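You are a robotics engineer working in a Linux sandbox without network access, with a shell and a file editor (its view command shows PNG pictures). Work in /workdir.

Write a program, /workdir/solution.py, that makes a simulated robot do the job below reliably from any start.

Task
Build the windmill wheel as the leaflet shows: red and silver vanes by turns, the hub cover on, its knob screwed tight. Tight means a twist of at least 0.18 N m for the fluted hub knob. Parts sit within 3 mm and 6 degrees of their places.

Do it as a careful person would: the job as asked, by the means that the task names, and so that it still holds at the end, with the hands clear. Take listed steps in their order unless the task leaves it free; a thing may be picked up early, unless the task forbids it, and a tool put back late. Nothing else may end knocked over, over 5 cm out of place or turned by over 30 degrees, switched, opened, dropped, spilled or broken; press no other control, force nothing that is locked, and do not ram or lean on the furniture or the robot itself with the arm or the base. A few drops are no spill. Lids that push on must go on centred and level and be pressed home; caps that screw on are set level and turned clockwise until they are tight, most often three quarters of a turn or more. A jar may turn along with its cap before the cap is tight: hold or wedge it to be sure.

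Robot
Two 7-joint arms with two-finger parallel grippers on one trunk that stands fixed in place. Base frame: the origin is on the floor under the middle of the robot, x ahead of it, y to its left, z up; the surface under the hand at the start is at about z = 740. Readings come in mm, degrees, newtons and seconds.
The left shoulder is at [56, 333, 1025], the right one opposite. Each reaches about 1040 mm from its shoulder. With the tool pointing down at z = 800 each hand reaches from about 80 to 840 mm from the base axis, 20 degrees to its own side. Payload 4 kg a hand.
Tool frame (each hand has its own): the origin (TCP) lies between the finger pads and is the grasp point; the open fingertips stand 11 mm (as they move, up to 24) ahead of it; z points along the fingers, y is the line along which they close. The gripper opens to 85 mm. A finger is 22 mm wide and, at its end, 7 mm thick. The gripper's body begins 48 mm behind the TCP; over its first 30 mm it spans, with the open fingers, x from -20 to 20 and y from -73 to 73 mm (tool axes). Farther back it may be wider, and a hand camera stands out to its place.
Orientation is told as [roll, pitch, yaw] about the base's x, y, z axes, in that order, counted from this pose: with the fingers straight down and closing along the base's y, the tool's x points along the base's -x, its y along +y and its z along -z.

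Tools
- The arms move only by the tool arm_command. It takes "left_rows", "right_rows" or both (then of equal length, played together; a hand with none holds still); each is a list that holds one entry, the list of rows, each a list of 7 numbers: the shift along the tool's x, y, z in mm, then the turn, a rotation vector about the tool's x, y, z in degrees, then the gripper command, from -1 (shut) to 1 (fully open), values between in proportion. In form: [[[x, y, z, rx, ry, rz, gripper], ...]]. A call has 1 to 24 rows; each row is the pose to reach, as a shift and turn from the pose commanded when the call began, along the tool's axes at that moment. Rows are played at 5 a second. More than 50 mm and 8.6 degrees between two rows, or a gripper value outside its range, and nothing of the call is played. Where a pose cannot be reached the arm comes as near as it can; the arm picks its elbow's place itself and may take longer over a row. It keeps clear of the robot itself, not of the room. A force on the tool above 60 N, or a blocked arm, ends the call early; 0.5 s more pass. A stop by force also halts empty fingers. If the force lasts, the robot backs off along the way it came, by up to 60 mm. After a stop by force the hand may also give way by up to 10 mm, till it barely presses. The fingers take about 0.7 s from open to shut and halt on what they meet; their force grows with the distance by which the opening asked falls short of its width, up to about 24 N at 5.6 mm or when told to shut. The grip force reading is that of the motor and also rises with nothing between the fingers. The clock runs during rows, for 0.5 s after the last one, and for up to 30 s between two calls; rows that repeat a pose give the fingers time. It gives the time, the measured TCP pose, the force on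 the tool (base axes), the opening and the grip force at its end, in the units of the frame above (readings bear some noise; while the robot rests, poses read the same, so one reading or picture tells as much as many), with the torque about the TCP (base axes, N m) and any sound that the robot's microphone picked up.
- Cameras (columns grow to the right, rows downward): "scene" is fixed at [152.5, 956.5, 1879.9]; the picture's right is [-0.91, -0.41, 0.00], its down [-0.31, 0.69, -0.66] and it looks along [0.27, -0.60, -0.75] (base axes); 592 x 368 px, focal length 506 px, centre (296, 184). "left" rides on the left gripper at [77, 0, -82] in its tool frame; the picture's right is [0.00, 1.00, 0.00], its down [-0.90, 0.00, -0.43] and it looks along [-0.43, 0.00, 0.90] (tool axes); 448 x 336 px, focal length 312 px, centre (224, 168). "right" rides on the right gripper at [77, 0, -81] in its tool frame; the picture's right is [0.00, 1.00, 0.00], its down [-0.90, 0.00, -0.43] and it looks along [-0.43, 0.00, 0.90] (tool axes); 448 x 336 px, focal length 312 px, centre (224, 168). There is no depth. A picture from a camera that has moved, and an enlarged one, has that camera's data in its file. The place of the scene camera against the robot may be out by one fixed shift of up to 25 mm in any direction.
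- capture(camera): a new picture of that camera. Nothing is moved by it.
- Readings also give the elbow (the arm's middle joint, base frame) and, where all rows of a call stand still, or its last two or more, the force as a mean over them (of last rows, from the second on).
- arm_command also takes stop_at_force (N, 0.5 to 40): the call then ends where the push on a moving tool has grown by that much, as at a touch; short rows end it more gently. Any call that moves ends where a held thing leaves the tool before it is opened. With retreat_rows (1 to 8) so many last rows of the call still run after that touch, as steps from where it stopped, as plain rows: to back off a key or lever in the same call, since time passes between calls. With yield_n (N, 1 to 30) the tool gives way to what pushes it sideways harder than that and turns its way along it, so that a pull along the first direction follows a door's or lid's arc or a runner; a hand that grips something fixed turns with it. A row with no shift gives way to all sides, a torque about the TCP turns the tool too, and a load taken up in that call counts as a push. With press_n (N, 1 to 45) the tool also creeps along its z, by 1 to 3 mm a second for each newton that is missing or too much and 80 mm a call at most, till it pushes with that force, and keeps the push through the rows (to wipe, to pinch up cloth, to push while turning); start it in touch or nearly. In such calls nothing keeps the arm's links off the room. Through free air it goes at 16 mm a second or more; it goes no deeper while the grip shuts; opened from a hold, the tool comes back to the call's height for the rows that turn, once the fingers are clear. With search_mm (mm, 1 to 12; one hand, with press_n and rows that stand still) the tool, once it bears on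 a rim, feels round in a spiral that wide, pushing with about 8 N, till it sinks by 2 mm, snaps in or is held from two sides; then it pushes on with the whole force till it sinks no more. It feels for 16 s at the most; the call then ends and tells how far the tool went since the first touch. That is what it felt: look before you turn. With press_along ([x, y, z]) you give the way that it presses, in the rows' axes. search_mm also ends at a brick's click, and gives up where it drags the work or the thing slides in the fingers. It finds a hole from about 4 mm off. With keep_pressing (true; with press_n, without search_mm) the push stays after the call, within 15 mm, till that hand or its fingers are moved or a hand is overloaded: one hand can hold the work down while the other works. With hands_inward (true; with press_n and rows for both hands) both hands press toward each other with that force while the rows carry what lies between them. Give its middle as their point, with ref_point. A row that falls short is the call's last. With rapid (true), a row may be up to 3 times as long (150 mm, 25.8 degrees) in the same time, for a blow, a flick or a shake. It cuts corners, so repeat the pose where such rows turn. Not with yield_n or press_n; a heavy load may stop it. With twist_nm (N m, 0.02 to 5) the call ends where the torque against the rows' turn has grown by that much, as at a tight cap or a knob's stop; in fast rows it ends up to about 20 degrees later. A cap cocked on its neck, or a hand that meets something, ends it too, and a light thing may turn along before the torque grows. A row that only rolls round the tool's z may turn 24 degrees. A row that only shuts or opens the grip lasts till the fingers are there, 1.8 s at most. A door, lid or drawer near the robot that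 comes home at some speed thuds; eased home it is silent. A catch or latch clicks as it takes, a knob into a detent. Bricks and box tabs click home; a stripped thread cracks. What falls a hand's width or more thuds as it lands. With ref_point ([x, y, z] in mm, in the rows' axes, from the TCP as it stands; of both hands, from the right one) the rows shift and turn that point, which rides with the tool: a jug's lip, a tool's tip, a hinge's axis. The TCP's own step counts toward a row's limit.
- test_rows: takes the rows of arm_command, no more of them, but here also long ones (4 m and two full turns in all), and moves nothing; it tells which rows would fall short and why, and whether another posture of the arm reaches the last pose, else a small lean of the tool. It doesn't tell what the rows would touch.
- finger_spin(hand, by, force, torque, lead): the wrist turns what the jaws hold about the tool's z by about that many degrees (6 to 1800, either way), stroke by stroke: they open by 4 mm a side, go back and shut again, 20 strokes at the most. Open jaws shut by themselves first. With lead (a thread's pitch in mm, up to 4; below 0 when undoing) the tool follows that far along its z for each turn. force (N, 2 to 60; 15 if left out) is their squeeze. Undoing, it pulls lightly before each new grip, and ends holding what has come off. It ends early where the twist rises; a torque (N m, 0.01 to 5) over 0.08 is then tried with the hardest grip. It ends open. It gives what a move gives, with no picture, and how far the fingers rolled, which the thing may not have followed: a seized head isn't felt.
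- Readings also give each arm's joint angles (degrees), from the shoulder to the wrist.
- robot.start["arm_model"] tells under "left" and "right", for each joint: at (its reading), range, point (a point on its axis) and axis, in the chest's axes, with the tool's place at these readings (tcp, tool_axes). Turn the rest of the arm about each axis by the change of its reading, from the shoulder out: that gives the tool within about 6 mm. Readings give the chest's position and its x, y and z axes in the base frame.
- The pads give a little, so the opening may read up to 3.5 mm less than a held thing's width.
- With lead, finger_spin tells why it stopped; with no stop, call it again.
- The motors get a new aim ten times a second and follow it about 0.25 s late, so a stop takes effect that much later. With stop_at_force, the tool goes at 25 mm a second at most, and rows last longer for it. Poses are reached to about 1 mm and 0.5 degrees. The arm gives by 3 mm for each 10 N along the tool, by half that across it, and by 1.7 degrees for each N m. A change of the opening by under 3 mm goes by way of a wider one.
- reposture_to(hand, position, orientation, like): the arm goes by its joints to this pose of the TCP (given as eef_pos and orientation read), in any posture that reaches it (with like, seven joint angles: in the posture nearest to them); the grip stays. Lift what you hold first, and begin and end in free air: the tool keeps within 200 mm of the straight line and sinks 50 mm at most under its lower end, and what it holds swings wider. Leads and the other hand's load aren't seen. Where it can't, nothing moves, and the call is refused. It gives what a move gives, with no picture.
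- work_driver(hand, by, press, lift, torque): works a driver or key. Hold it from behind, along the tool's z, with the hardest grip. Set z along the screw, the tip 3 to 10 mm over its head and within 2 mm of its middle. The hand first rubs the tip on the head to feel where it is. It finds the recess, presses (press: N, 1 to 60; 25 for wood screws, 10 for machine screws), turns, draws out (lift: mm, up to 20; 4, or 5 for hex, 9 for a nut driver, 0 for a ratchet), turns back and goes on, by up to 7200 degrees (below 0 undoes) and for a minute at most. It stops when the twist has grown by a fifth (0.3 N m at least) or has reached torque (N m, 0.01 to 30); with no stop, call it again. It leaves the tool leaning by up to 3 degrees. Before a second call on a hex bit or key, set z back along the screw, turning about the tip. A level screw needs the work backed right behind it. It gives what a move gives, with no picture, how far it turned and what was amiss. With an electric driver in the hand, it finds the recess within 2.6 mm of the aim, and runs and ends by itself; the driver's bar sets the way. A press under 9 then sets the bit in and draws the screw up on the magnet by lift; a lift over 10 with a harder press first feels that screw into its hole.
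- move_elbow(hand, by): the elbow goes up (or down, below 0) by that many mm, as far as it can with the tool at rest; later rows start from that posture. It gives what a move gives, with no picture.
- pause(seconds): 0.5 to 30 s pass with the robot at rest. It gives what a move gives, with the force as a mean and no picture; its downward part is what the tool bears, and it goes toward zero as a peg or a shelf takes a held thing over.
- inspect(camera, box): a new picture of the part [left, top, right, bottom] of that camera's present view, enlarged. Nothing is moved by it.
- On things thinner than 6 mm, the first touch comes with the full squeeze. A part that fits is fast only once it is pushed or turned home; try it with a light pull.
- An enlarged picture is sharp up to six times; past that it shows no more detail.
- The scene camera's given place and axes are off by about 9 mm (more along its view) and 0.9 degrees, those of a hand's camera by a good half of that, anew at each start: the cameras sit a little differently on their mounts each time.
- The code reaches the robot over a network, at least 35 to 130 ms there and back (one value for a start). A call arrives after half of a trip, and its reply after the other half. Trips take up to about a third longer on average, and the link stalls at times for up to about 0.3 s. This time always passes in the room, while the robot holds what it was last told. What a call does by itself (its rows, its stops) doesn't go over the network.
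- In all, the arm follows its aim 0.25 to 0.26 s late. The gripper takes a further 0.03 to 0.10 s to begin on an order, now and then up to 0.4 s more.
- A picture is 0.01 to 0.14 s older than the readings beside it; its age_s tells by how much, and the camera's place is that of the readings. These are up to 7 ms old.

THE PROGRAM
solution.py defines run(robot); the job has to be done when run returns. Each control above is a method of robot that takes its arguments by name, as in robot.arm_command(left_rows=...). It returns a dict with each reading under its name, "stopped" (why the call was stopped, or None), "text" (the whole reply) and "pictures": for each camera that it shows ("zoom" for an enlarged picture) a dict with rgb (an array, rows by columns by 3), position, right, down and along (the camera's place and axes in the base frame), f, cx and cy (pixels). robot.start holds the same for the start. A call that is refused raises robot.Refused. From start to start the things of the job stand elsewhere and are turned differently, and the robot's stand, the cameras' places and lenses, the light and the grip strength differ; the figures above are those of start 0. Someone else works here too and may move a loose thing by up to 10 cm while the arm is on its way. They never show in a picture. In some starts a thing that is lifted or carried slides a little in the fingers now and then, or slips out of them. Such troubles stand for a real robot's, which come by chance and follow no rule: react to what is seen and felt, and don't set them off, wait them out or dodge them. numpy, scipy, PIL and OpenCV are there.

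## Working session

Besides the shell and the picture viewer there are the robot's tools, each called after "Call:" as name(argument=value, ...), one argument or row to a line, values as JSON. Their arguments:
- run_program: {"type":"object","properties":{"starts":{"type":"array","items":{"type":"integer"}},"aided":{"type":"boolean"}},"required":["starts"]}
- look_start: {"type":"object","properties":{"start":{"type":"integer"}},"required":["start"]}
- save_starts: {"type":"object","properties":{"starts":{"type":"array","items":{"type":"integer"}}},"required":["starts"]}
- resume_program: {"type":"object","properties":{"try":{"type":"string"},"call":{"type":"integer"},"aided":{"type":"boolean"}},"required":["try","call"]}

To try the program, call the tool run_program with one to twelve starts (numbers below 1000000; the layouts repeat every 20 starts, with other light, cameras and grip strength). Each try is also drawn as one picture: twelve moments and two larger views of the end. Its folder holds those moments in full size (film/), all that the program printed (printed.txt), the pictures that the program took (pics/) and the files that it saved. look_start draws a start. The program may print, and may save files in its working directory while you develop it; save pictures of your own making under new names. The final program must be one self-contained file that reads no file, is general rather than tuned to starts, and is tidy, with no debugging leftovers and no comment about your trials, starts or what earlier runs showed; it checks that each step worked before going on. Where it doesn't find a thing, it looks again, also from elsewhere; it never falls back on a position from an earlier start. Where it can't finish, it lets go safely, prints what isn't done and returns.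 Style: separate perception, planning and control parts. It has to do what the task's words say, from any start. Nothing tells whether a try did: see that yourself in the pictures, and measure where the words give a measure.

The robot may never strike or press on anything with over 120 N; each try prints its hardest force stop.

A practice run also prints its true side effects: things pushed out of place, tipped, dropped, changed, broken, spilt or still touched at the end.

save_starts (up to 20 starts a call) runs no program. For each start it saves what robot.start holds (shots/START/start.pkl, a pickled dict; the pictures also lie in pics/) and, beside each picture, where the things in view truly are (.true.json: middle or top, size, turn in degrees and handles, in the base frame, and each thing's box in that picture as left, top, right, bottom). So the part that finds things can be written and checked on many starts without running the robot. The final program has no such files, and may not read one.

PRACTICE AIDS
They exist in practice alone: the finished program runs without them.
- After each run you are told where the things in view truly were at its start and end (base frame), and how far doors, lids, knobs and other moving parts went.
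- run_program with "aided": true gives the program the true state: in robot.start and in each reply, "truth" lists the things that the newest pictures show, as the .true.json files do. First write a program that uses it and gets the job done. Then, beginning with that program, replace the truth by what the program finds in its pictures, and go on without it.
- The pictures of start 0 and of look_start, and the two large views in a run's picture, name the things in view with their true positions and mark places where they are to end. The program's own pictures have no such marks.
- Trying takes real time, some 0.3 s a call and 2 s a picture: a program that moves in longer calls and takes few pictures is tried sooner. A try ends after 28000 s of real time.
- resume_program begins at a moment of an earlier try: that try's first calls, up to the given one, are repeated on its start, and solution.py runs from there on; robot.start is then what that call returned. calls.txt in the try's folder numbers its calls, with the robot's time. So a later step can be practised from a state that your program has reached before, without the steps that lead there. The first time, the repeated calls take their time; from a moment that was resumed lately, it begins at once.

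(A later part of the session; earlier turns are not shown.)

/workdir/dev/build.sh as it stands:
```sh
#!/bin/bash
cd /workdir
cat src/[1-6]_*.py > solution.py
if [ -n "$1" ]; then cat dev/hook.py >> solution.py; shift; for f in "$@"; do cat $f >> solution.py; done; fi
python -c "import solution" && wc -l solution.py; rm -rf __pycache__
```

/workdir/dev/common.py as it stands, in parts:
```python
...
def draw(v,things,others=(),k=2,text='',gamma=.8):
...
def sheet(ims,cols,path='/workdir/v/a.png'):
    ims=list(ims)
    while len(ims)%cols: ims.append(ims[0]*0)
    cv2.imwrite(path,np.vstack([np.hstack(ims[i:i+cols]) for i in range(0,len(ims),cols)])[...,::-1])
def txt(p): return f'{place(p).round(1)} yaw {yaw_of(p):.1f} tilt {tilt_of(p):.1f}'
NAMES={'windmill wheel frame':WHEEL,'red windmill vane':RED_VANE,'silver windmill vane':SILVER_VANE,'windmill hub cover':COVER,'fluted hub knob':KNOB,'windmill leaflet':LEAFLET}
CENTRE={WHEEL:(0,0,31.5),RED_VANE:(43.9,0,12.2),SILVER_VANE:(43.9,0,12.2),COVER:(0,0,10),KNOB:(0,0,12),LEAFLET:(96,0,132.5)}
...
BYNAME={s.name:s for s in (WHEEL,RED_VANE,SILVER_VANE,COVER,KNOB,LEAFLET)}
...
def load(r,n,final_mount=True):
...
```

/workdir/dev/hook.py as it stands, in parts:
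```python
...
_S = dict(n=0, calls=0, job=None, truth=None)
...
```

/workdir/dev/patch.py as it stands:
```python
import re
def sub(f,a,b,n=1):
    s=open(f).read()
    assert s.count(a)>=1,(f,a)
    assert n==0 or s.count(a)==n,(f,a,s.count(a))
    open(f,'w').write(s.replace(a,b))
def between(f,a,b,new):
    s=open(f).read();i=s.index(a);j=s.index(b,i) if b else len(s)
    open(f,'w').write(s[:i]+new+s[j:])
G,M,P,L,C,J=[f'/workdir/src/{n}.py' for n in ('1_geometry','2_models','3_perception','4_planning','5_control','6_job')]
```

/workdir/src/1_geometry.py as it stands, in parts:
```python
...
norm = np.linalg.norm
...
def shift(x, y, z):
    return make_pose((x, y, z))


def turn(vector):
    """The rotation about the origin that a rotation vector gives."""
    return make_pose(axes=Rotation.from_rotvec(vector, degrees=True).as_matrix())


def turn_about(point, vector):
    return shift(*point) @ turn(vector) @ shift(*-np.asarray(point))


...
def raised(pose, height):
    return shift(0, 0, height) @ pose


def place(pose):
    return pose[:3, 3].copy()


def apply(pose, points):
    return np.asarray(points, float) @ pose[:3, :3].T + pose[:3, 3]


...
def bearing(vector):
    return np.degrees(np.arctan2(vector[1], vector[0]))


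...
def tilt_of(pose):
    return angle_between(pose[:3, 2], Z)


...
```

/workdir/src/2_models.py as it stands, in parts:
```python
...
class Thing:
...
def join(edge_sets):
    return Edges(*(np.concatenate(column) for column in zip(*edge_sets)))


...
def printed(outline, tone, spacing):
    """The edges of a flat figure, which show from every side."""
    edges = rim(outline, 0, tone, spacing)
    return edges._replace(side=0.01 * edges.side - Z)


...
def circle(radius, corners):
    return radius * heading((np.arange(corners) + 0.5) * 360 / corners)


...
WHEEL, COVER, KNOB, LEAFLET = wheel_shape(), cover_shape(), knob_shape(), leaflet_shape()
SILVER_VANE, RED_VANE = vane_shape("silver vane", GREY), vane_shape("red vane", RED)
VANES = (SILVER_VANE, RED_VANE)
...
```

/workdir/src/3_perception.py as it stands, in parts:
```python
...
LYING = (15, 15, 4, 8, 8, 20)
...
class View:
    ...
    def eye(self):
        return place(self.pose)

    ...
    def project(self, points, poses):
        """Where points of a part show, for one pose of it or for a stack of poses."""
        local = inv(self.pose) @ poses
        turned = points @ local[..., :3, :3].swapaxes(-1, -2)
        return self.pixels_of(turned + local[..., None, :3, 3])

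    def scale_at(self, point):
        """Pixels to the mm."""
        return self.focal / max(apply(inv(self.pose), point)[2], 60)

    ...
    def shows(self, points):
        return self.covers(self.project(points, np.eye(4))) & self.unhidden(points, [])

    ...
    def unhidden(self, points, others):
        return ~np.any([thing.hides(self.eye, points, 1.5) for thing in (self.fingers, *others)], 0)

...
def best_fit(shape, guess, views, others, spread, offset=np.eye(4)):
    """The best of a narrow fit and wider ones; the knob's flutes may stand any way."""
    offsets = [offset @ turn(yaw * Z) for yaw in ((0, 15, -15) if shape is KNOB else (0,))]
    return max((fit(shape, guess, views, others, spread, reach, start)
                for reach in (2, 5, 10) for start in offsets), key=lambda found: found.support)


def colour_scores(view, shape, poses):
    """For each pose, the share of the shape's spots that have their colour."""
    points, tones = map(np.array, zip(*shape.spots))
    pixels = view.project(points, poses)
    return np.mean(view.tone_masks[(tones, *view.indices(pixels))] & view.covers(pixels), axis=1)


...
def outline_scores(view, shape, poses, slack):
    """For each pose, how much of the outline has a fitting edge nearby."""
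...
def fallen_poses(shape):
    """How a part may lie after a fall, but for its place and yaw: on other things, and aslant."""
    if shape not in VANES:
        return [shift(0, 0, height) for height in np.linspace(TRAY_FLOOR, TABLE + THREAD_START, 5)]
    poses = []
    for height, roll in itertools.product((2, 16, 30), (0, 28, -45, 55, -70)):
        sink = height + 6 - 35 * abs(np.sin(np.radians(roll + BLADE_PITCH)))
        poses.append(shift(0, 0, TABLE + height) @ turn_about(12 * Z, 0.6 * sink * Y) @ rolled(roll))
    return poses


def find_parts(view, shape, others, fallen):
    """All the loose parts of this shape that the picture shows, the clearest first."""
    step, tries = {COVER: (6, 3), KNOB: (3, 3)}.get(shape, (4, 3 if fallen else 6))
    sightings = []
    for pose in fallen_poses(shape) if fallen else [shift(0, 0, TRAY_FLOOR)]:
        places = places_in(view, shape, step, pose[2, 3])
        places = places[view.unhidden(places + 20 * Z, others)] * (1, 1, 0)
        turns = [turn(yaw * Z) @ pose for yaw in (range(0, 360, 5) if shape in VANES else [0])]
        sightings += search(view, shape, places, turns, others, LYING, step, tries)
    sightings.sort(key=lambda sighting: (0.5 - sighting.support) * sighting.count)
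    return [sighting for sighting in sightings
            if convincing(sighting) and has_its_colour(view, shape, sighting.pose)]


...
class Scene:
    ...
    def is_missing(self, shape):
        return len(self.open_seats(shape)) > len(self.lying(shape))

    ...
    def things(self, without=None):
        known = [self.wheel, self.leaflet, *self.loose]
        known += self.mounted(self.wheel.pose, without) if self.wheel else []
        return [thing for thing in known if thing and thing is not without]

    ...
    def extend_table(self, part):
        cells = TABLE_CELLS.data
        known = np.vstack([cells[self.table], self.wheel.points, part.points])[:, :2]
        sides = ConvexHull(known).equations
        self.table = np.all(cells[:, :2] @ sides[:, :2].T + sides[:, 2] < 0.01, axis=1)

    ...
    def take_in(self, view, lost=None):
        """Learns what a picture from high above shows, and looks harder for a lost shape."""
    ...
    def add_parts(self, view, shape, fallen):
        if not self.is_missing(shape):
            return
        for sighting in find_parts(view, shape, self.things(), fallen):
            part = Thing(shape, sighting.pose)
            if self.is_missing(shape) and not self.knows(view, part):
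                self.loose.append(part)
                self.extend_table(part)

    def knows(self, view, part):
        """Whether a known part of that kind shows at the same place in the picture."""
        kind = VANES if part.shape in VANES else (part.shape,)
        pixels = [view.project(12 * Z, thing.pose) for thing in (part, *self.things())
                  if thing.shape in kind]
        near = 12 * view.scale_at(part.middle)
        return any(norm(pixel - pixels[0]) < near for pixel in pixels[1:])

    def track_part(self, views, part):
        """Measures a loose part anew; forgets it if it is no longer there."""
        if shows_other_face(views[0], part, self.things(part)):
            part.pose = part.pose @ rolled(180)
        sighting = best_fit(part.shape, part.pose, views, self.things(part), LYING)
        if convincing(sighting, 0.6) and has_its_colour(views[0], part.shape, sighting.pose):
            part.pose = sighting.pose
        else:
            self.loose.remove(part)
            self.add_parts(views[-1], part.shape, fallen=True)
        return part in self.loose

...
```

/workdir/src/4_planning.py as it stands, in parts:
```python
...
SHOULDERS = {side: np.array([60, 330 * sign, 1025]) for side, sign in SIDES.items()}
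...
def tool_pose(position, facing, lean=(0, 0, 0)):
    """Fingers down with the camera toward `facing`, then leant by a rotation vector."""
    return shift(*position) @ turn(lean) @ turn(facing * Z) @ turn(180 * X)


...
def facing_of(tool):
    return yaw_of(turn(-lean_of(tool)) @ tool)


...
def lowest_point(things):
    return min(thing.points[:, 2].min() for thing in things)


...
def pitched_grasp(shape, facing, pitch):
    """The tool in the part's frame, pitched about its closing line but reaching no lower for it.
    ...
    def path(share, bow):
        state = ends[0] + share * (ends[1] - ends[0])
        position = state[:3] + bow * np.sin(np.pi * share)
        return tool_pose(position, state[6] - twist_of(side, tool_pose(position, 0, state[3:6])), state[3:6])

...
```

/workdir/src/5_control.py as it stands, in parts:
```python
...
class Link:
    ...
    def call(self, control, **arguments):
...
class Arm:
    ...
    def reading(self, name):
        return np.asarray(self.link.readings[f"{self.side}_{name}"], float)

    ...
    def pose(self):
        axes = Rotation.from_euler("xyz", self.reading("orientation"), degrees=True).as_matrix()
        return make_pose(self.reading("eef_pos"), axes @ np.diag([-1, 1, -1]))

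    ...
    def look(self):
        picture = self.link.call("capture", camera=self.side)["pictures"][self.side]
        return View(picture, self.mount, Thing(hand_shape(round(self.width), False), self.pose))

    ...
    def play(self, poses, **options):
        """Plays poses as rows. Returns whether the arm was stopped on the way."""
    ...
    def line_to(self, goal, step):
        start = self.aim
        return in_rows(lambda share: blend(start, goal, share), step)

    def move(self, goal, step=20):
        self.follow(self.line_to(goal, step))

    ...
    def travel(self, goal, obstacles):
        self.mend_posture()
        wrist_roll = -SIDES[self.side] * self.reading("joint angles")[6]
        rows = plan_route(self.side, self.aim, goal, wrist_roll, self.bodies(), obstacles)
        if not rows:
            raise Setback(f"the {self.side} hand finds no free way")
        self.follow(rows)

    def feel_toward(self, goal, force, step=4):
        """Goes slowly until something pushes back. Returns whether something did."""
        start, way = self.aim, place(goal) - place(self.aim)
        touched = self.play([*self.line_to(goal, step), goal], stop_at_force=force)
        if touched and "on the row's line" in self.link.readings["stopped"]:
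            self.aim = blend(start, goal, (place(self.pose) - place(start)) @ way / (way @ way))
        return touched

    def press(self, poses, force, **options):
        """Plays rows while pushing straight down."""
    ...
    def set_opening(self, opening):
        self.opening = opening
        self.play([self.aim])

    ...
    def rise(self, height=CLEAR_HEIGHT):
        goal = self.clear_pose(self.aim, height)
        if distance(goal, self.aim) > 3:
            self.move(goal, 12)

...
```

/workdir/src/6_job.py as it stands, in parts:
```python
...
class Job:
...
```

View /workdir/v/a.png

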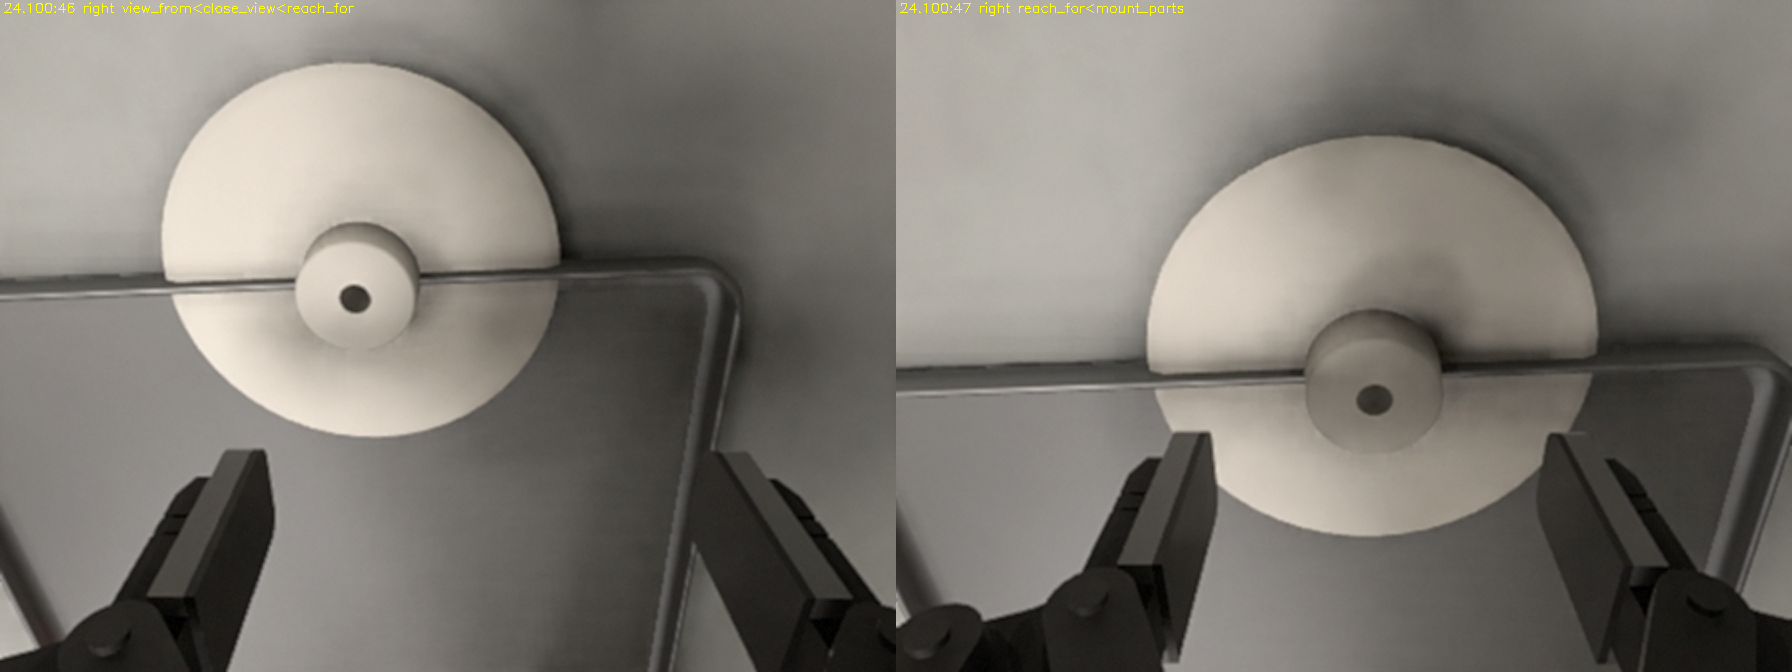

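```bash
cd /workdir && cat > dev/x_slide.py <<'EOF'

def run(robot):
    job = Job(robot); R, Lf = job.arms['right'], job.arms['left']; link = R.link
    def feel(tag):
        link.call('pause', seconds=0.7); F, T = R.reading('contact_force'), R.reading('torque')
        R.look()
        print('@', tag, place(R.pose), f'f{facing_of(R.pose):.0f} w{R.width} F', F, 'T', T,
              [(t['centre'], t['yaw'], t['tilt']) for t in _S['truth'] if 'cover' in t['name'] or 'parts' in t['name']])
        return F, T
    c = np.array([733.3, -326.7, 745.])
    R.opening = 52; R.rise()
    grip = shift(*c) @ pitched_grasp(COVER, -60, 0)
    R.move(raised(grip, 40))
    spot = np.array([650, -290, 744.]); face = bearing(spot - SHOULDERS['left'])
    tool = tool_pose(spot + 6 * Z, face) @ turn(35 * Y) @ shift(0, 0, -24)
    Lf.opening = 0
    Lf.travel(raised(tool, 100) @ shift(0, 0, -70), [])
    Lf.move(raised(tool, 30)); Lf.feel_toward(raised(tool, -8), 4)
    Lf.press([Lf.aim] * 8, 30, keep_pressing=True)
    feel('held')
    def regrip():
        R.set_opening(56); R.move(raised(R.aim, 25)); R.look()
        t = next(t for t in _S['truth'] if 'cover' in t['name'])
        c = np.array(t['centre']) - 10 * Z
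        g = shift(*c) @ pitched_grasp(COVER, -60, 0)
        R.move(raised(g, 25)); R.feel_toward(g, 5); R.set_opening(0); feel('grip'); return c, R.aim
    c, base = regrip()
    for a in (6, 12, 20, 0, -10, -20, -30):
        R.play(R.line_to(turn_about(c, a * Z) @ raised(base, 2), 3) * 1); feel(f'twist{a}')
    for way in (X, -X, -Y):
        c, base = regrip()
        for d in (2, 4, 6, 8, 11, 14, 18, 24, 32, 45, 60):
            R.play(R.line_to(shift(*(d * way)) @ base, 1)); F, T = feel(f'slide{way}{d}')
            if norm(F) > 27 or R.width < 20: break
        R.aim = R.pose
    R.set_opening(56); R.rise(); Lf.rise()
    print(' ' * 2300)
EOF
dev/build.sh dev dev/x_slide.py
```

```text
2034 solution.py
```

Call:
resume_program(
  try="024_start100",
  call=197,
  aided=true,
)

```text
start 100: the program crashed; ended at 477 s after 80 calls; force stops 0; side effects: mill tray r is still touched; mill cover is still touched; picture: runs/026_start100/film.png
truly, at the start (base frame, mm): windmill wheel frame middle [579.0, 12.0, 771.0], turned -84.0 degrees; silver windmill vane middle [562.0, 466.0, 755.0], turned 120.0 degrees; red windmill vane middle [517.0, 251.0, 756.0], turned 0.0 degrees; silver windmill vane middle [517.0, 335.0, 756.0], turned 0.0 degrees; red windmill vane middle [581.0, -204.0, 757.0], turned 156.0 degrees; silver windmill vane middle [742.0, 431.0, 756.0], turned -178.0 degrees; red windmill vane middle [664.0, 335.0, 756.0], turned 0.0 degrees; silver windmill vane middle [493.0, -433.0, 756.0], turned 61.0 degrees; red windmill vane middle [501.0, -309.0, 756.0], turned 0.0 degrees; windmill hub cover middle [733.0, -327.0, 755.0], turned 90.0 degrees; fluted hub knob middle [645.0, 187.0, 754.0], turned -113.0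 degrees; windmill parts tray middle [580.0, -308.0, 747.0], turned -90.0 degrees; windmill vane tray middle [595.0, 335.0, 747.0], turned -90.0 degrees
truly, at the end (base frame, mm): windmill wheel frame middle [574.0, 8.0, 771.0], turned -84.0 degrees; silver windmill vane middle [663.0, 19.0, 760.0], turned 7.0 degrees; red windmill vane middle [518.0, -62.0, 760.0], turned -129.0 degrees; silver windmill vane middle [584.0, -81.0, 760.0], turned -84.0 degrees; red windmill vane middle [505.0, 65.0, 760.0], turned 141.0 degrees; silver windmill vane middle [485.0, -1.0, 760.0], turned -174.0 degrees; red windmill vane middle [644.0, -48.0, 760.0], turned -39.0 degrees; silver windmill vane middle [565.0, 98.0, 760.0], turned 96.0 degrees; red windmill vane middle [630.0, 79.0, 760.0], turned 52.0 degrees; windmill hub cover middle [774.0, -327.0, 755.0], turned 100.0 degrees; fluted hub knob middle [645.0, 187.0, 754.0], turned -113.0 degrees; windmill parts tray middle [619.0, -334.0, 747.0], turned -80.0 degrees; windmill leaflet middle [951.0, -17.0, 873.0], turned -92.0 degrees
31.2  774.8] f-60 l1 w33.3 F[-19.6   1.7   6.7] T0.14 sw8 q[  3  70  12  35 -12  77 -55]
[69] view 19 right feel
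@ slide[1. 0. 0.]24 [ 752.1 -331.2  774.8] f-60 w33.3 F [-19.2   1.3   5.5] T [0.08 0.25 0.2 ] [([752.0, -331.0, 755.0], 92.0, 0), ([597.0, -318.0, 747.0], -88.0, 0)]
[70] 462s r  n8 [ 761.1 -329.3  774.6] f-60 l1 w33.7 F[-16.4   3.1   4.5] T0.19 sw6 q[  2  73  12  30 -12  79 -56]
[72] view 20 right feel
@ slide[1. 0. 0.]32 [ 761.1 -329.4  774.6] f-60 w33.7 F [-16.7   2.9   5. ] T [0.09 0.31 0.12] [([760.0, -328.0, 755.0], 94.0, 0), ([605.0, -321.0, 747.0], -86.0, 0)]
[73] 467s r  n13 [ 773.4 -328.7  773.5] f-60 l1 w33.7 F[-18.6   3.3   4.1] T0.16 sw8 q[  2  76  12  21 -13  84 -57]
[75] view 21 right feel
@ slide[1. 0. 0.]45 [ 773.4 -328.7  773.5] f-60 w33.7 F [-19.4   2.1   4. ] T [0.14 0.24 0.17] [([771.0, -325.0, 755.0], 97.0, 0), ([616.0, -326.0, 747.0], -83.0, 0)]
[76] 472s r  n15 [ 787.1 -328.1  773.3] f-60 l1 w33.9 F[-18.7   3.    5.8] T0.1 sw61 q[  0  84  14   2 -15  95 -59]
[78] view 22 right feel
@ slide[1. 0. 0.]60 [ 787.1 -328.1  773.3] f-60 w33.9 F [-18.8   3.3   5.3] T [0.15 0.36 0.1 ] [([784.0, -324.0, 755.0], 100.0, 0), ([629.0, -331.0, 747.0], -80.0, 0)]
[79] 476s r set_opening<regrip n1 [ 786.2 -327.8  774.1] f-60 l1 w55.8 F[ 0.9 -1.1  0.3] T0.0 sw8 q[  0  83  14   5 -15  93 -59]
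[80] 477s r move<regrip n3 [ 791.4 -332.9  782.3] f-60 l0 w55.9 F[-3.1 -1.5 -0.9] T0.08 sw67 q[  0  84  14   2 -14  95 -60] right hand out of reach, approached as far as the arm can: row 1 (row 1: joint 4 at its end (1 is at the shoulder); short by 5.0 mm and 0.0 degrees)
Traceback (most recent call last):
  File "solution.py", line 2028, in run
    c, base = regrip()
              ~~~~~~^^
  File "solution.py", line 2019, in regrip
    R.set_opening(56); R.move(raised(R.aim, 25)); R.look()
                       ~~~~~~^^^^^^^^^^^^^^^^^^^
  File "solution.py", line 1440, in move
    self.follow(self.line_to(goal, step))
    ~~~~~~~~~~~^^^^^^^^^^^^^^^^^^^^^^^^^^
  File "solution.py", line 1431, in follow
    if self.play([*poses, poses[-1]]):
       ~~~~~~~~~^^^^^^^^^^^^^^^^^^^^^
  File "solution.py", line 1416, in play
    raise Setback(f"the {self.side} hand fell short of its aim")
<run_path>.Setback: the right hand fell short of its aim
```

```bash
cd /workdir && grep "^@" runs/026_start100/printed.txt | cut -c1-200; dev/build.sh
```

```text
@ held [ 732.4 -326.1  815.8] f-60 w52.1 F [-0.5  0.   0.1] T [0.01 0.07 0.  ] [([737.0, -331.0, 755.0], 90.0, 0), ([583.0, -312.0, 747.0], -90.0, 0)]
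@ grip [ 736.7 -331.2  776.1] f-60 w33.2 F [0.2 2.  0.7] T [-0.02  0.    0.05] [([737.0, -331.0, 755.0], 90.0, 0), ([583.0, -312.0, 747.0], -90.0, 0)]
@ twist6 [ 737.5 -332.2  776.5] f-54 w32.3 F [ 3.5 -1.  -2.7] T [ 0.01  0.01 -0.15] [([737.0, -331.0, 755.0], 90.0, 0), ([583.0, -312.0, 747.0], -90.0, 0)]
@ twist12 [ 737.3 -331.9  776.5] f-49 w33.3 F [ 2.4  2.7 -2.6] T [-0.06 -0.02 -0.59] [([737.0, -331.0, 755.0], 90.0, 0), ([583.0, -313.0, 747.0], -90.0, 0)]
@ twist20 [ 737.1 -331.5  776.7] f-41 w33.9 F [ 2.7  1.4 -2.7] T [-0.04 -0.02 -0.25] [([737.0, -331.0, 755.0], 90.0, 0), ([583.0, -313.0, 747.0], -90.0, 0)]
@ twist0 [ 736.5 -330.9  777. ] f-59 w33.2 F [ 2.2  2.5 -1.5] T [ 0.05 -0.03  0.53] [([737.0, -332.0, 755.0], 90.0, 0), ([584.0, -313.0, 747.0], -90.0, 0)]
@ twist-10 [ 737.3 -331.7  777.3] f-70 w34.1 F [ 1.9 -0.8 -1.6] T [ 0.02 -0.03  0.24] [([737.0, -332.0, 755.0], 90.0, 0), ([584.0, -313.0, 747.0], -90.0, 0)]
@ twist-20 [ 737.2 -330.5  777.3] f-80 w33.5 F [ 1.5  1.4 -2.3] T [ 0.01 -0.03  0.02] [([737.0, -332.0, 755.0], 90.0, 0), ([584.0, -313.0, 747.0], -90.0, 0)]
@ twist-30 [ 737.4 -332.1  777.6] f-90 w32.4 F [ 2.8 -1.6 -0.8] T [-0.03 -0.01  0.19] [([737.0, -332.0, 755.0], 90.0, 0), ([584.0, -313.0, 747.0], -90.0, 0)]
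@ grip [ 737.4 -331.9  775.2] f-60 w33.3 F [ 2.9 -0.4 -0.3] T [-0.01 -0.06  0.04] [([737.0, -332.0, 755.0], 90.0, 0), ([584.0, -313.0, 747.0], -90.0, 0)]
@ slide[1. 0. 0.]2 [ 737.5 -331.9  775.2] f-60 w33.3 F [-4.8 -0.3  1.3] T [0.02 0.01 0.02] [([737.0, -332.0, 755.0], 90.0, 0), ([584.0, -313.0, 747.0], -90.0, 0)]
@ slide[1. 0. 0.]4 [ 738.1 -332.4  775.4] f-60 w33.3 F [-5.4 -0.9  2.5] T [ 0.05 -0.01  0.09] [([738.0, -333.0, 755.0], 90.0, 0), ([585.0, -314.0, 747.0], -90.0, 0)]
@ slide[1. 0. 0.]6 [ 739.4 -332.6  775.2] f-60 w33.3 F [-7.1 -0.4  3.4] T [ 0.03 -0.04  0.13] [([739.0, -333.0, 755.0], 90.0, 0), ([586.0, -314.0, 747.0], -90.0, 0)]
@ slide[1. 0. 0.]8 [ 740.7 -332.7  775.2] f-60 w33.3 F [-8.6 -1.4  3.1] T [0.05 0.   0.19] [([741.0, -333.0, 755.0], 90.0, 0), ([587.0, -314.0, 747.0], -90.0, 0)]
@ slide[1. 0. 0.]11 [ 743.7 -332.7  775.1] f-59 w33.3 F [-9.6 -0.6  4.1] T [0.   0.05 0.34] [([743.0, -333.0, 755.0], 91.0, 0), ([590.0, -316.0, 747.0], -89.0, 0)]
@ slide[1. 0. 0.]14 [ 744.6 -332.9  775. ] f-60 w33.3 F [-12.5  -0.8   2.6] T [-0.01  0.11  0.27] [([744.0, -333.0, 755.0], 91.0, 0), ([590.0, -316.0, 747.0], -89.0, 0)]
@ slide[1. 0. 0.]18 [ 748.  -332.6  774.9] f-60 w33.3 F [-16.3  -0.7   4.5] T [0.04 0.17 0.25] [([748.0, -333.0, 755.0], 92.0, 0), ([594.0, -319.0, 747.0], -88.0, 0)]
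@ slide[1. 0. 0.]24 [ 752.1 -331.2  774.8] f-60 w33.3 F [-19.2   1.3   5.5] T [0.08 0.25 0.2 ] [([752.0, -331.0, 755.0], 92.0, 0), ([597.0, -318.0, 747.0], -88.0, 0)]
@ slide[1. 0. 0.]32 [ 761.1 -329.4  774.6] f-60 w33.7 F [-16.7   2.9   5. ] T [0.09 0.31 0.12] [([760.0, -328.0, 755.0], 94.0, 0), ([605.0, -321.0, 747.0], -86.0, 0)]
@ slide[1. 0. 0.]45 [ 773.4 -328.7  773.5] f-60 w33.7 F [-19.4   2.1   4. ] T [0.14 0.24 0.17] [([771.0, -325.0, 755.0], 97.0, 0), ([616.0, -326.0, 747.0], -83.0, 0)]
@ slide[1. 0. 0.]60 [ 787.1 -328.1  773.3] f-60 w33.9 F [-18.8   3.3   5.3] T [0.15 0.36 0.1 ] [([784.0, -324.0, 755.0], 100.0, 0), ([629.0, -331.0, 747.0], -80.0, 0)]
1929 solution.py
```

```bash
cd /workdir; for d in runs/0*; do if ! grep -q DROP $d/printed.txt; then n=$(grep -c "set_opening<take" $d/printed.txt); echo "$(basename $d) takes $n: $(grep -h 'has left the' $d/printed.txt | sed 's/Setback: the //; s/ has left.*//' | tr '\n' ',')"; fi; done 2>/dev/null | grep -v "takes 0" | tr '\n' ';' ; echo; grep -h -A1 "DROP" runs/*/printed.txt | grep -c DROP;  grep -h -A4 "DROP knob\|DROP hub" runs/*/printed.txt | grep "DROP\|LANDED" | cut -c1-140
```

```text
009_start2 takes 2: silver vane,;010_start0 takes 9: hub cover,;010_start12 takes 11: ;010_start2 takes 19: silver vane,hub cover,hub cover,hub cover,;011_start0 takes 14: ;011_start12 takes 10: ;011_start2 takes 9: ;013_start11 takes 10: ;013_start12 takes 12: silver vane,;013_start2 takes 11: ;013_start5 takes 10: ;016_start1 takes 10: ;016_start3 takes 10: ;016_start6 takes 10: ;016_start7 takes 10: ;016_start8 takes 10: ;016_start9 takes 10: ;019_start20 takes 11: ;019_start24 takes 10: ;019_start30 takes 10: ;019_start33 takes 7: ;019_start34 takes 10: ;019_start35 takes 6: ;019_start36 takes 10: ;019_start37 takes 10: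 ;019_start38 takes 10: ;019_start39 takes 10: ;024_start100 takes 11: ;024_start101 takes 12: silver vane,silver vane,;024_start102 takes 5: red vane,;024_start103 takes 10: ;024_start105 takes 10: ;024_start109 takes 10: ;024_start111 takes 12: knob,;024_start112 takes 12: silver vane,;024_start113 takes 11: ;024_start115 takes 10: ;024_start117 takes 10: ;024_start118 takes 10: ;025_start102 takes 10: ;025_start111 takes 10: ;
53
      DROP hub cover 10 10
      LANDED [ 630.6 -110.4  845.7] [(41, (635.0, -110.0, 782.0), 0)]
      DROP knob 4 9
      LANDED [672.1 -38.7 849.9] [(116, (730.0, 30.0, 752.0), 0)]
      DROP hub cover 5 8
      LANDED [596.1   5.  843.8] [(118, (628.0, -101.0, 782.0), 8)]
      DROP knob 3 5
      LANDED [598.7   2.1 851.3] [(107, (628.0, 81.0, 758.0), 0)]
```

```bash
cd /workdir && cat dev/t_fallen.py; cat dev/drops.sh; python dev/t_fallen.py 22 23 24 2>&1 | tail -12 | cut -c1-900
```

```text
exec(open('/workdir/dev/common.py').read())
import re
from multiprocessing import Pool
cases=[]
for p in sorted(glob.glob('/workdir/runs/0*')):
    k=int(os.path.basename(p)[:3])
    if k not in map(int,sys.argv[1:]): continue
    r=f"{k}.{p.split('start')[1]}";L=open(p+'/printed.txt').read()
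    for m in re.finditer(r'DROP (\w+ vane).*?LANDED \[.*?\] \[\(\d+, \((.*?)\), (\d+)\).*?view (\d+) \w+ view_from<overhead_views<look_for',L,re.S):
        cases.append((r,int(m[4]),m[1],np.array(eval(m[2])),int(m[3])))
if '24' in sys.argv: cases+=[('24.102',n,'red vane',np.array([561,-123,757.]),45) for n in (31,32,33,34)]
def job(c):
    r,n,name,centre,tilt=c;v,sc=load(r,n);t0=time.time()
    T=[t for t in v.truth or [] if NAMES.get(t['name']) is BYNAME[name]]
    if T: t=min(T,key=lambda t:norm(t['centre']-centre));centre,tilt=np.array(t['centre']),t['tilt']
    S=find_parts(v,BYNAME[name],sc.things(),True)
    far=[s for s in S if T and min(norm(apply(s.pose,CENTRE[s.shape])-t['centre']) for t in T)>35]
    S=[s for s in S if norm(apply(s.pose,CENTRE[s.shape])-centre)<35]
    o=f'{r}:{n} t{min(tilt,180-tilt)}'
    if S: s=S[0];o+=f' got t{tilt_of(s.pose):.0f} e{norm(apply(s.pose,CENTRE[s.shape])-centre):.0f} {s.support:.2f}/{s.count}'
    else: o+=' NONE'
    return o+(f' FALSE {far[0].support:.2f}/{far[0].count}' if far else '')+f' {time.time()-t0:.0f}s'
with Pool(2) as P_: R=P_.map(job,cases,1)
for i in range(0,len(R),2): print(' | '.join(R[i:i+2]))
#!/bin/bash
for d in /workdir/runs/$1*; do echo == $(basename $d); grep -E "LANDED|Setback|Not done|is built|Traceback|look_at_load<turn_over" $d/printed.txt | sed -E 's/ +/ /g; s/\.0//g; s/LANDED \[[^]]*\] \[(\([0-9]+, \([^)]*\), [0-9]+\)).*/LANDED \1/; s/Setback: //' | cut -c1-${2:-110} | uniq -c | sed -E 's/^ +1 //; s/^ +//' | head -${3:-40}; done
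22.46:29 t0 got t54 e10 0.95/57 7s | 22.46:47 t16 got t12 e4 0.74/126 17s
22.48:16 t13 got t12 e2 0.88/130 11s | 22.48:23 t0 got t51 e9 0.91/57 6s
22.48:37 t17 got t15 e4 0.91/113 5s | 22.48:56 t0 got t4 e5 0.81/78 8s
22.48:63 t17 got t16 e3 0.86/118 2s | 23.43:15 t0 got t1 e2 0.86/123 10s
23.43:22 t15 got t20 e11 0.80/130 FALSE 0.72/74 3s | 23.43:32 t0 got t4 e3 0.88/127 4s
23.43:43 t90 NONE 3s | 23.46:15 t0 NONE 5s
23.46:26 t0 got t4 e4 0.89/126 6s | 23.46:33 t6 got t9 e4 0.87/118 6s
23.46:41 t0 got t3 e2 0.84/114 8s | 23.46:48 t6 got t8 e1 0.84/124 2s
23.46:55 t27 got t27 e3 0.81/125 2s | 23.46:66 t11 got t13 e3 0.83/125 3s
23.46:73 t0 got t8 e3 0.79/45 3s | 24.102:31 t45 got t55 e1 0.85/114 2s
24.102:32 t45 got t54 e0 0.79/58 1s | 24.102:33 t45 got t55 e1 0.84/121 2s
24.102:34 t45 got t53 e0 0.81/68 2s
```

```bash
cd /workdir && cat > /tmp/t3.py <<'EOF'
exec(open('/workdir/dev/common.py').read())
ims=[]
for r,n,sh in (('22.46',29,SILVER_VANE),('22.48',23,SILVER_VANE),('23.43',43,RED_VANE),('23.43',43,SILVER_VANE)):
    v,sc=load(r,n)
    if not sc.is_missing(sh): print(r,n,'not missing',sh.name);continue
    S=find_parts(v,sh,sc.things(),True)
    print(r,n,[(t['name'][:3],t['centre'],t['yaw'],t['tilt']) for t in v.truth if 'vane' in t['name'] and 'tray' not in t['name']])
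    for s in S[:4]: print('   ',round(s.support,2),s.count,txt(s.pose),round(lowest_point([Thing(sh,s.pose)])))
    ims.append(draw(v,S[:1],sc.things(),k=1,text=f'{r}:{n}'))
sheet(ims,3)
EOF
python /tmp/t3.py
```

```text
22.46 29 [('sil', [654.0, 66.0, 768.0], -81.0, 160), ('red', [557.0, 297.0, 756.0], 2.0, 0), ('sil', [512.0, 8.0, 760.0], -178.0, 0), ('red', [459.0, -208.0, 756.0], 171.0, 9), ('sil', [692.0, 13.0, 760.0], 1.0, 0), ('red', [708.0, 352.0, 756.0], -58.0, 0), ('sil', [519.0, -396.0, 753.0], -20.0, 164)]
    0.82 87 [642.7 109.8 742.9] yaw -80.4 tilt 12.9 741
    0.73 111 [642.  107.3 755.7] yaw -79.9 tilt 6.1 755
    0.95 57 [548.5  21.9 740.7] yaw -175.2 tilt 54.2 731
    0.73 104 [559.1   8.6 763.7] yaw -178.1 tilt 8.9 754
22.48 23 [('sil', [475.0, 417.0, 756.0], -103.0, 6), ('red', [461.0, 177.0, 756.0], 118.0, 3), ('sil', [477.0, 290.0, 756.0], 2.0, 0), ('red', [464.0, -259.0, 756.0], 175.0, 0), ('sil', [634.0, 115.0, 749.0], -37.0, 164), ('sil', [509.0, 57.0, 760.0], 92.0, 0), ('red', [467.0, -345.0, 756.0], -6.0, 0)]
    0.91 57 [520.9  18.8 739.3] yaw 93.0 tilt 50.8 730
    0.74 98 [511.   10.7 768.7] yaw 92.0 tilt 11.2 754
    0.68 104 [510.3  12.5 754.6] yaw 91.7 tilt 4.5 754
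    0.88 47 [509.3  10.5 752.8] yaw 92.0 tilt 8.0 747
23.43 43 not missing red vane
23.43 43 [('sil', [574.0, -104.0, 760.0], -174.0, 0), ('red', [450.0, 189.0, 756.0], 40.0, 6), ('sil', [752.0, -85.0, 760.0], 6.0, 0), ('red', [530.0, -303.0, 756.0], 2.0, 0), ('sil', [529.0, -5.0, 765.0], 112.0, 90), ('red', [682.0, 282.0, 756.0], -6.0, 0), ('sil', [673.0, -183.0, 760.0], -84.0, 0), ('red', [535.0, -387.0, 756.0], 7.0, 0)]
    0.85 82 [ 667.4 -138.7  754. ] yaw -84.0 tilt 2.3 754
    0.85 70 [ 617.8 -100.5  755.3] yaw -174.0 tilt 7.1 753
    0.81 77 [615.1 -99.5 753.6] yaw -174.4 tilt 5.6 752
    0.78 83 [ 667.5 -137.1  757. ] yaw -83.8 tilt 3.3 755
```

View /workdir/v/a.png

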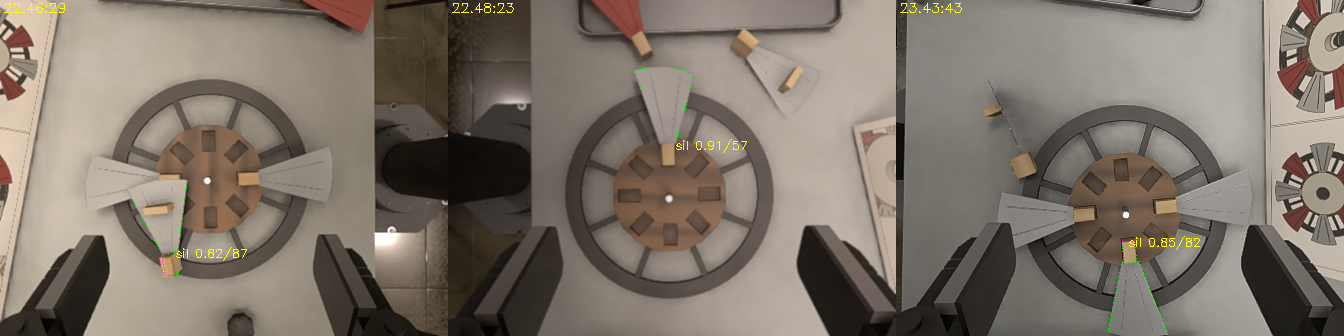

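```bash
cd /workdir && cat > /tmp/p2.py <<'EOF'
exec(open('/workdir/dev/patch.py').read())
sub(P,'itertools.product((2, 16, 30), (0, 28, -45, 55, -70))','itertools.product((2, 16, 30), (0, 28, 55, 90, 165, -45, -70, -95))')
sub(P,'def find_parts(view, shape, others, fallen):','''def is_new(view, shape, points, others):
    """For each point, whether no known part of this kind shows at its place in the picture."""
    kind = VANES if shape in VANES else (shape,)
    pixels, new = view.project(points, np.eye(4)), np.ones(len(points), bool)
    for thing in (thing for thing in others if thing.shape in kind):
        gaps = norm(pixels - view.project(12 * Z, thing.pose), axis=1)
        new &= gaps > 12 * view.scale_at(thing.middle)
    return new


def find_parts(view, shape, others, fallen):''')
sub(P,'''        places = places[view.unhidden(places + 20 * Z, others)] * (1, 1, 0)
''','''        places = places[is_new(view, shape, places + 12 * Z, others)]
        places = places[view.unhidden(places + 20 * Z, others)] * (1, 1, 0)
''')
between(P,'            if self.is_missing(shape) and not self.knows(view, part):','    def track_part','''            new, = is_new(view, shape, apply(part.pose, [12 * Z]), self.things())
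            if new and self.is_missing(shape):
                self.loose.append(part)
                self.extend_table(part)

''')
EOF
python /tmp/p2.py && cat > dev/t_fallen.py <<'EOF'
exec(open('/workdir/dev/common.py').read())
import re
from multiprocessing import Pool
cases=[]
for p in sorted(glob.glob('/workdir/runs/0*')):
    k=int(os.path.basename(p)[:3])
    if k not in map(int,sys.argv[1:]): continue
    r=f"{k}.{p.split('start')[1]}";L=open(p+'/printed.txt').read()
    for m in re.finditer(r'DROP (\w+ vane|knob|hub cover).*?view (\d+) \w+ view_from<overhead_views<look_for',L,re.S):
        cases.append((r,int(m[2]),m[1]))
def job(c):
    r,n,name=c;v,sc=load(r,n);t0=time.time();sh=BYNAME[name]
    known=[apply(t.pose,CENTRE[sh]) for t in sc.things() if t.shape is sh]
    T=[t for t in v.truth or [] if NAMES.get(t['name']) is sh and all(norm(k-t['centre'])>20 for k in known)]
    before=list(sc.loose);sc.take_in(v,sh);new=[p for p in sc.loose if p not in before and p.shape is sh]
    o=f'{r}:{n}'
    for t in T:
        m=[p for p in new if norm(apply(p.pose,CENTRE[sh])-t['centre'])<30]
        o+=f" t{t['tilt']}>"+(f"{tilt_of(m[0].pose):.0f}e{norm(apply(m[0].pose,CENTRE[sh])-t['centre']):.0f}" if m else 'NONE' if v.shows(np.array([t['centre']])+circle(45,6)).all() else 'off')
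        new=[p for p in new if p not in m[:1]]
    return o+''.join(' FALSE '+txt(p.pose) for p in new)+f' {time.time()-t0:.0f}s'
with Pool(2) as P_: R=P_.map(job,cases,1)
print(' | '.join(R))
EOF
python dev/t_fallen.py 22 23
```

```text
22.33:16 t9>10e6 11s | 22.33:23 t9>6e5 10s | 22.33:30 t0>3e6 20s | 22.33:37 t1>6e2 22s | 22.33:44 t0>1e5 t0>5e7 3s | 22.33:51 t0>0e2 4s | 22.33:61 t0>2e2 t0>3e3 4s | 22.33:68 t0>1e5 4s | 22.33:76 t0>NONE 1s | 22.33:91 t0>4e1 2s | 22.35:15 t30>29e1 15s | 22.35:23 t16>14e3 9s | 22.35:30 t15>15e4 8s | 22.35:37 t169>171e10 5s | 22.35:49 t176>176e2 7s | 22.35:58 t31>30e1 5s | 22.35:65 t23>23e1 t31>30e2 5s | 22.41:16 t165>167e6 11s | 22.41:23 t0>4e5 4s | 22.41:30 t2>4e2 4s | 22.41:37 t165>26e12 11s | 22.41:76 t0>1e2 2s | 22.41:83 t0>4e4 3s | 22.41:90 t159>159e1 3s | 22.43:15 t9>NONE 6s | 22.43:23 t164>162e7 5s | 22.43:30 t164>163e0 4s | 22.43:40 t145>154e2 6s | 22.43:57 t9>9e2 4s | 22.43:64 t17>15e1 4s | 22.46:15 t164>164e5 22s | 22.46:22 t15>15e6 5s | 22.46:29 t160>163e4 10s | 22.46:47 t164>168e1 25s | 22.48:16 t13>12e2 16s | 22.48:23 t164>165e4 9s | 22.48:37 t17>15e4 8s | 22.48:56 t10>7e2 12s | 22.48:63 t163>163e2 3s | 23.43:15 t0>1e2 19s | 23.43:22 t165>166e7 5s | 23.43:32 t0>4e3 5s | 23.43:43 t90>NONE 5s | 23.46:15 t180>off 10s | 23.46:26 t0>4e4 10s | 23.46:33 t6>9e4 11s | 23.46:41 t0>3e2 12s | 23.46:48 t6>8e1 2s | 23.46:55 t27>27e4 4s | 23.46:66 t11>13e3 5s | 23.46:73 t169>167e2 5s | 23.46:82 t8>8e3 2s | 23.46:92 t0>NONE 1s
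```

```bash
cd /workdir && cat > /tmp/t4.py <<'EOF'
exec(open('/workdir/dev/common.py').read())
ims=[];sh=SILVER_VANE
for n in (43,44,45):
    v,sc=load('23.43',n);print(n,v.d['where'])
    best=[]
    for roll in (90,-90):
      for pitch in (-10,-17):
        R=turn(112*Z)@turn(pitch*Y)@turn(roll*X);g=shift(529,-5,765)@R@shift(*-np.array(CENTRE[sh]))
        s=best_fit(sh,g,[v],sc.things(),LYING);best.append(s)
        print('  ',roll,pitch,round(s.support,2),s.count,txt(s.pose),Rotation.from_matrix(s.pose[:3,:3]).as_euler('ZYX',degrees=True).round(),apply(s.pose,12*Z),colour_scores(v,sh,s.pose[None]),outline_scores(v,sh,s.pose[None],3))
    print('  found',[(round(s.support,2),s.count,txt(s.pose)) for s in find_parts(v,sh,sc.things(),True)][:3])
    ims.append(draw(v,[max(best,key=lambda s:s.support)],sc.things(),k=2,text=str(n))[:400,:500])
sheet(ims,3)
EOF
python /tmp/t4.py
```

```text
43 view_from<overhead_views<look_for
   90 -10 0.63 98 [534.  -49.  759.1] yaw 111.0 tilt 94.0 [111. -16.  94.] [545.13 -44.52 758.28] [1.] [0.86]
   90 -17 0.59 102 [533.  -48.9 757.4] yaw 110.1 tilt 87.8 [110. -13.  88.] [544.29 -44.84 757.89] [1.] [0.85]
   -90 -10 0.47 106 [555.1 -40.1 754.6] yaw 111.2 tilt 79.3 [111. -11. -79.] [544.23 -44.78 756.82] [1.] [0.74]
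   -90 -17 0.53 98 [554.6 -40.4 752.1] yaw 109.6 tilt 83.0 [110. -12. -83.] [543.48 -44.68 753.59] [1.] [0.8]
  found []
44 view_from<overhead_views<look_for
   90 -10 0.77 71 [533.2 -48.8 757.8] yaw 110.7 tilt 99.0 [111. -13.  99.] [544.1  -44.21 755.96] [1.] [0.84]
   90 -17 0.76 69 [532.7 -48.8 756.7] yaw 110.5 tilt 98.9 [110. -13.  99.] [543.66 -44.24 754.87] [1.] [0.84]
   -90 -10 0.55 85 [557.3 -39.6 759.2] yaw 110.6 tilt 76.6 [111. -10. -76.] [546.55 -44.19 762.01] [0.83] [0.74]
   -90 -17 0.55 85 [557.1 -39.6 758.8] yaw 110.5 tilt 76.7 [111. -10. -77.] [546.37 -44.19 761.55] [0.83] [0.75]
  found [(np.float64(0.8), 73, '[535.3 -48.9 763.4] yaw 111.9 tilt 100.2'), (np.float64(0.73), 66, '[530.9 -48.6 751.3] yaw 111.0 tilt 91.9'), (np.float64(0.72), 66, '[530.3 -48.5 749.9] yaw 110.5 tilt 91.6')]
45 view_from<overhead_views<look_for
   90 -10 0.0 0 [533.9 -49.7 757.4] yaw 112.0 tilt 90.0 [112. -10.  90.] [545.01 -45.16 757.38] [0.] [0.]
   90 -17 0.0 0 [533.4 -48.5 752.2] yaw 112.0 tilt 90.0 [112. -17.  90.] [544.54 -44.   752.16] [0.] [0.]
   -90 -10 0.0 0 [556.5 -40.5 757.4] yaw 112.0 tilt 90.0 [112. -10. -90.] [545.38 -45.01 757.38] [0.] [0.]
   -90 -17 0.0 0 [556.  -39.4 752.2] yaw 112.0 tilt 90.0 [112. -17. -90.] [544.91 -43.85 752.16] [0.] [0.]
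  found []
```

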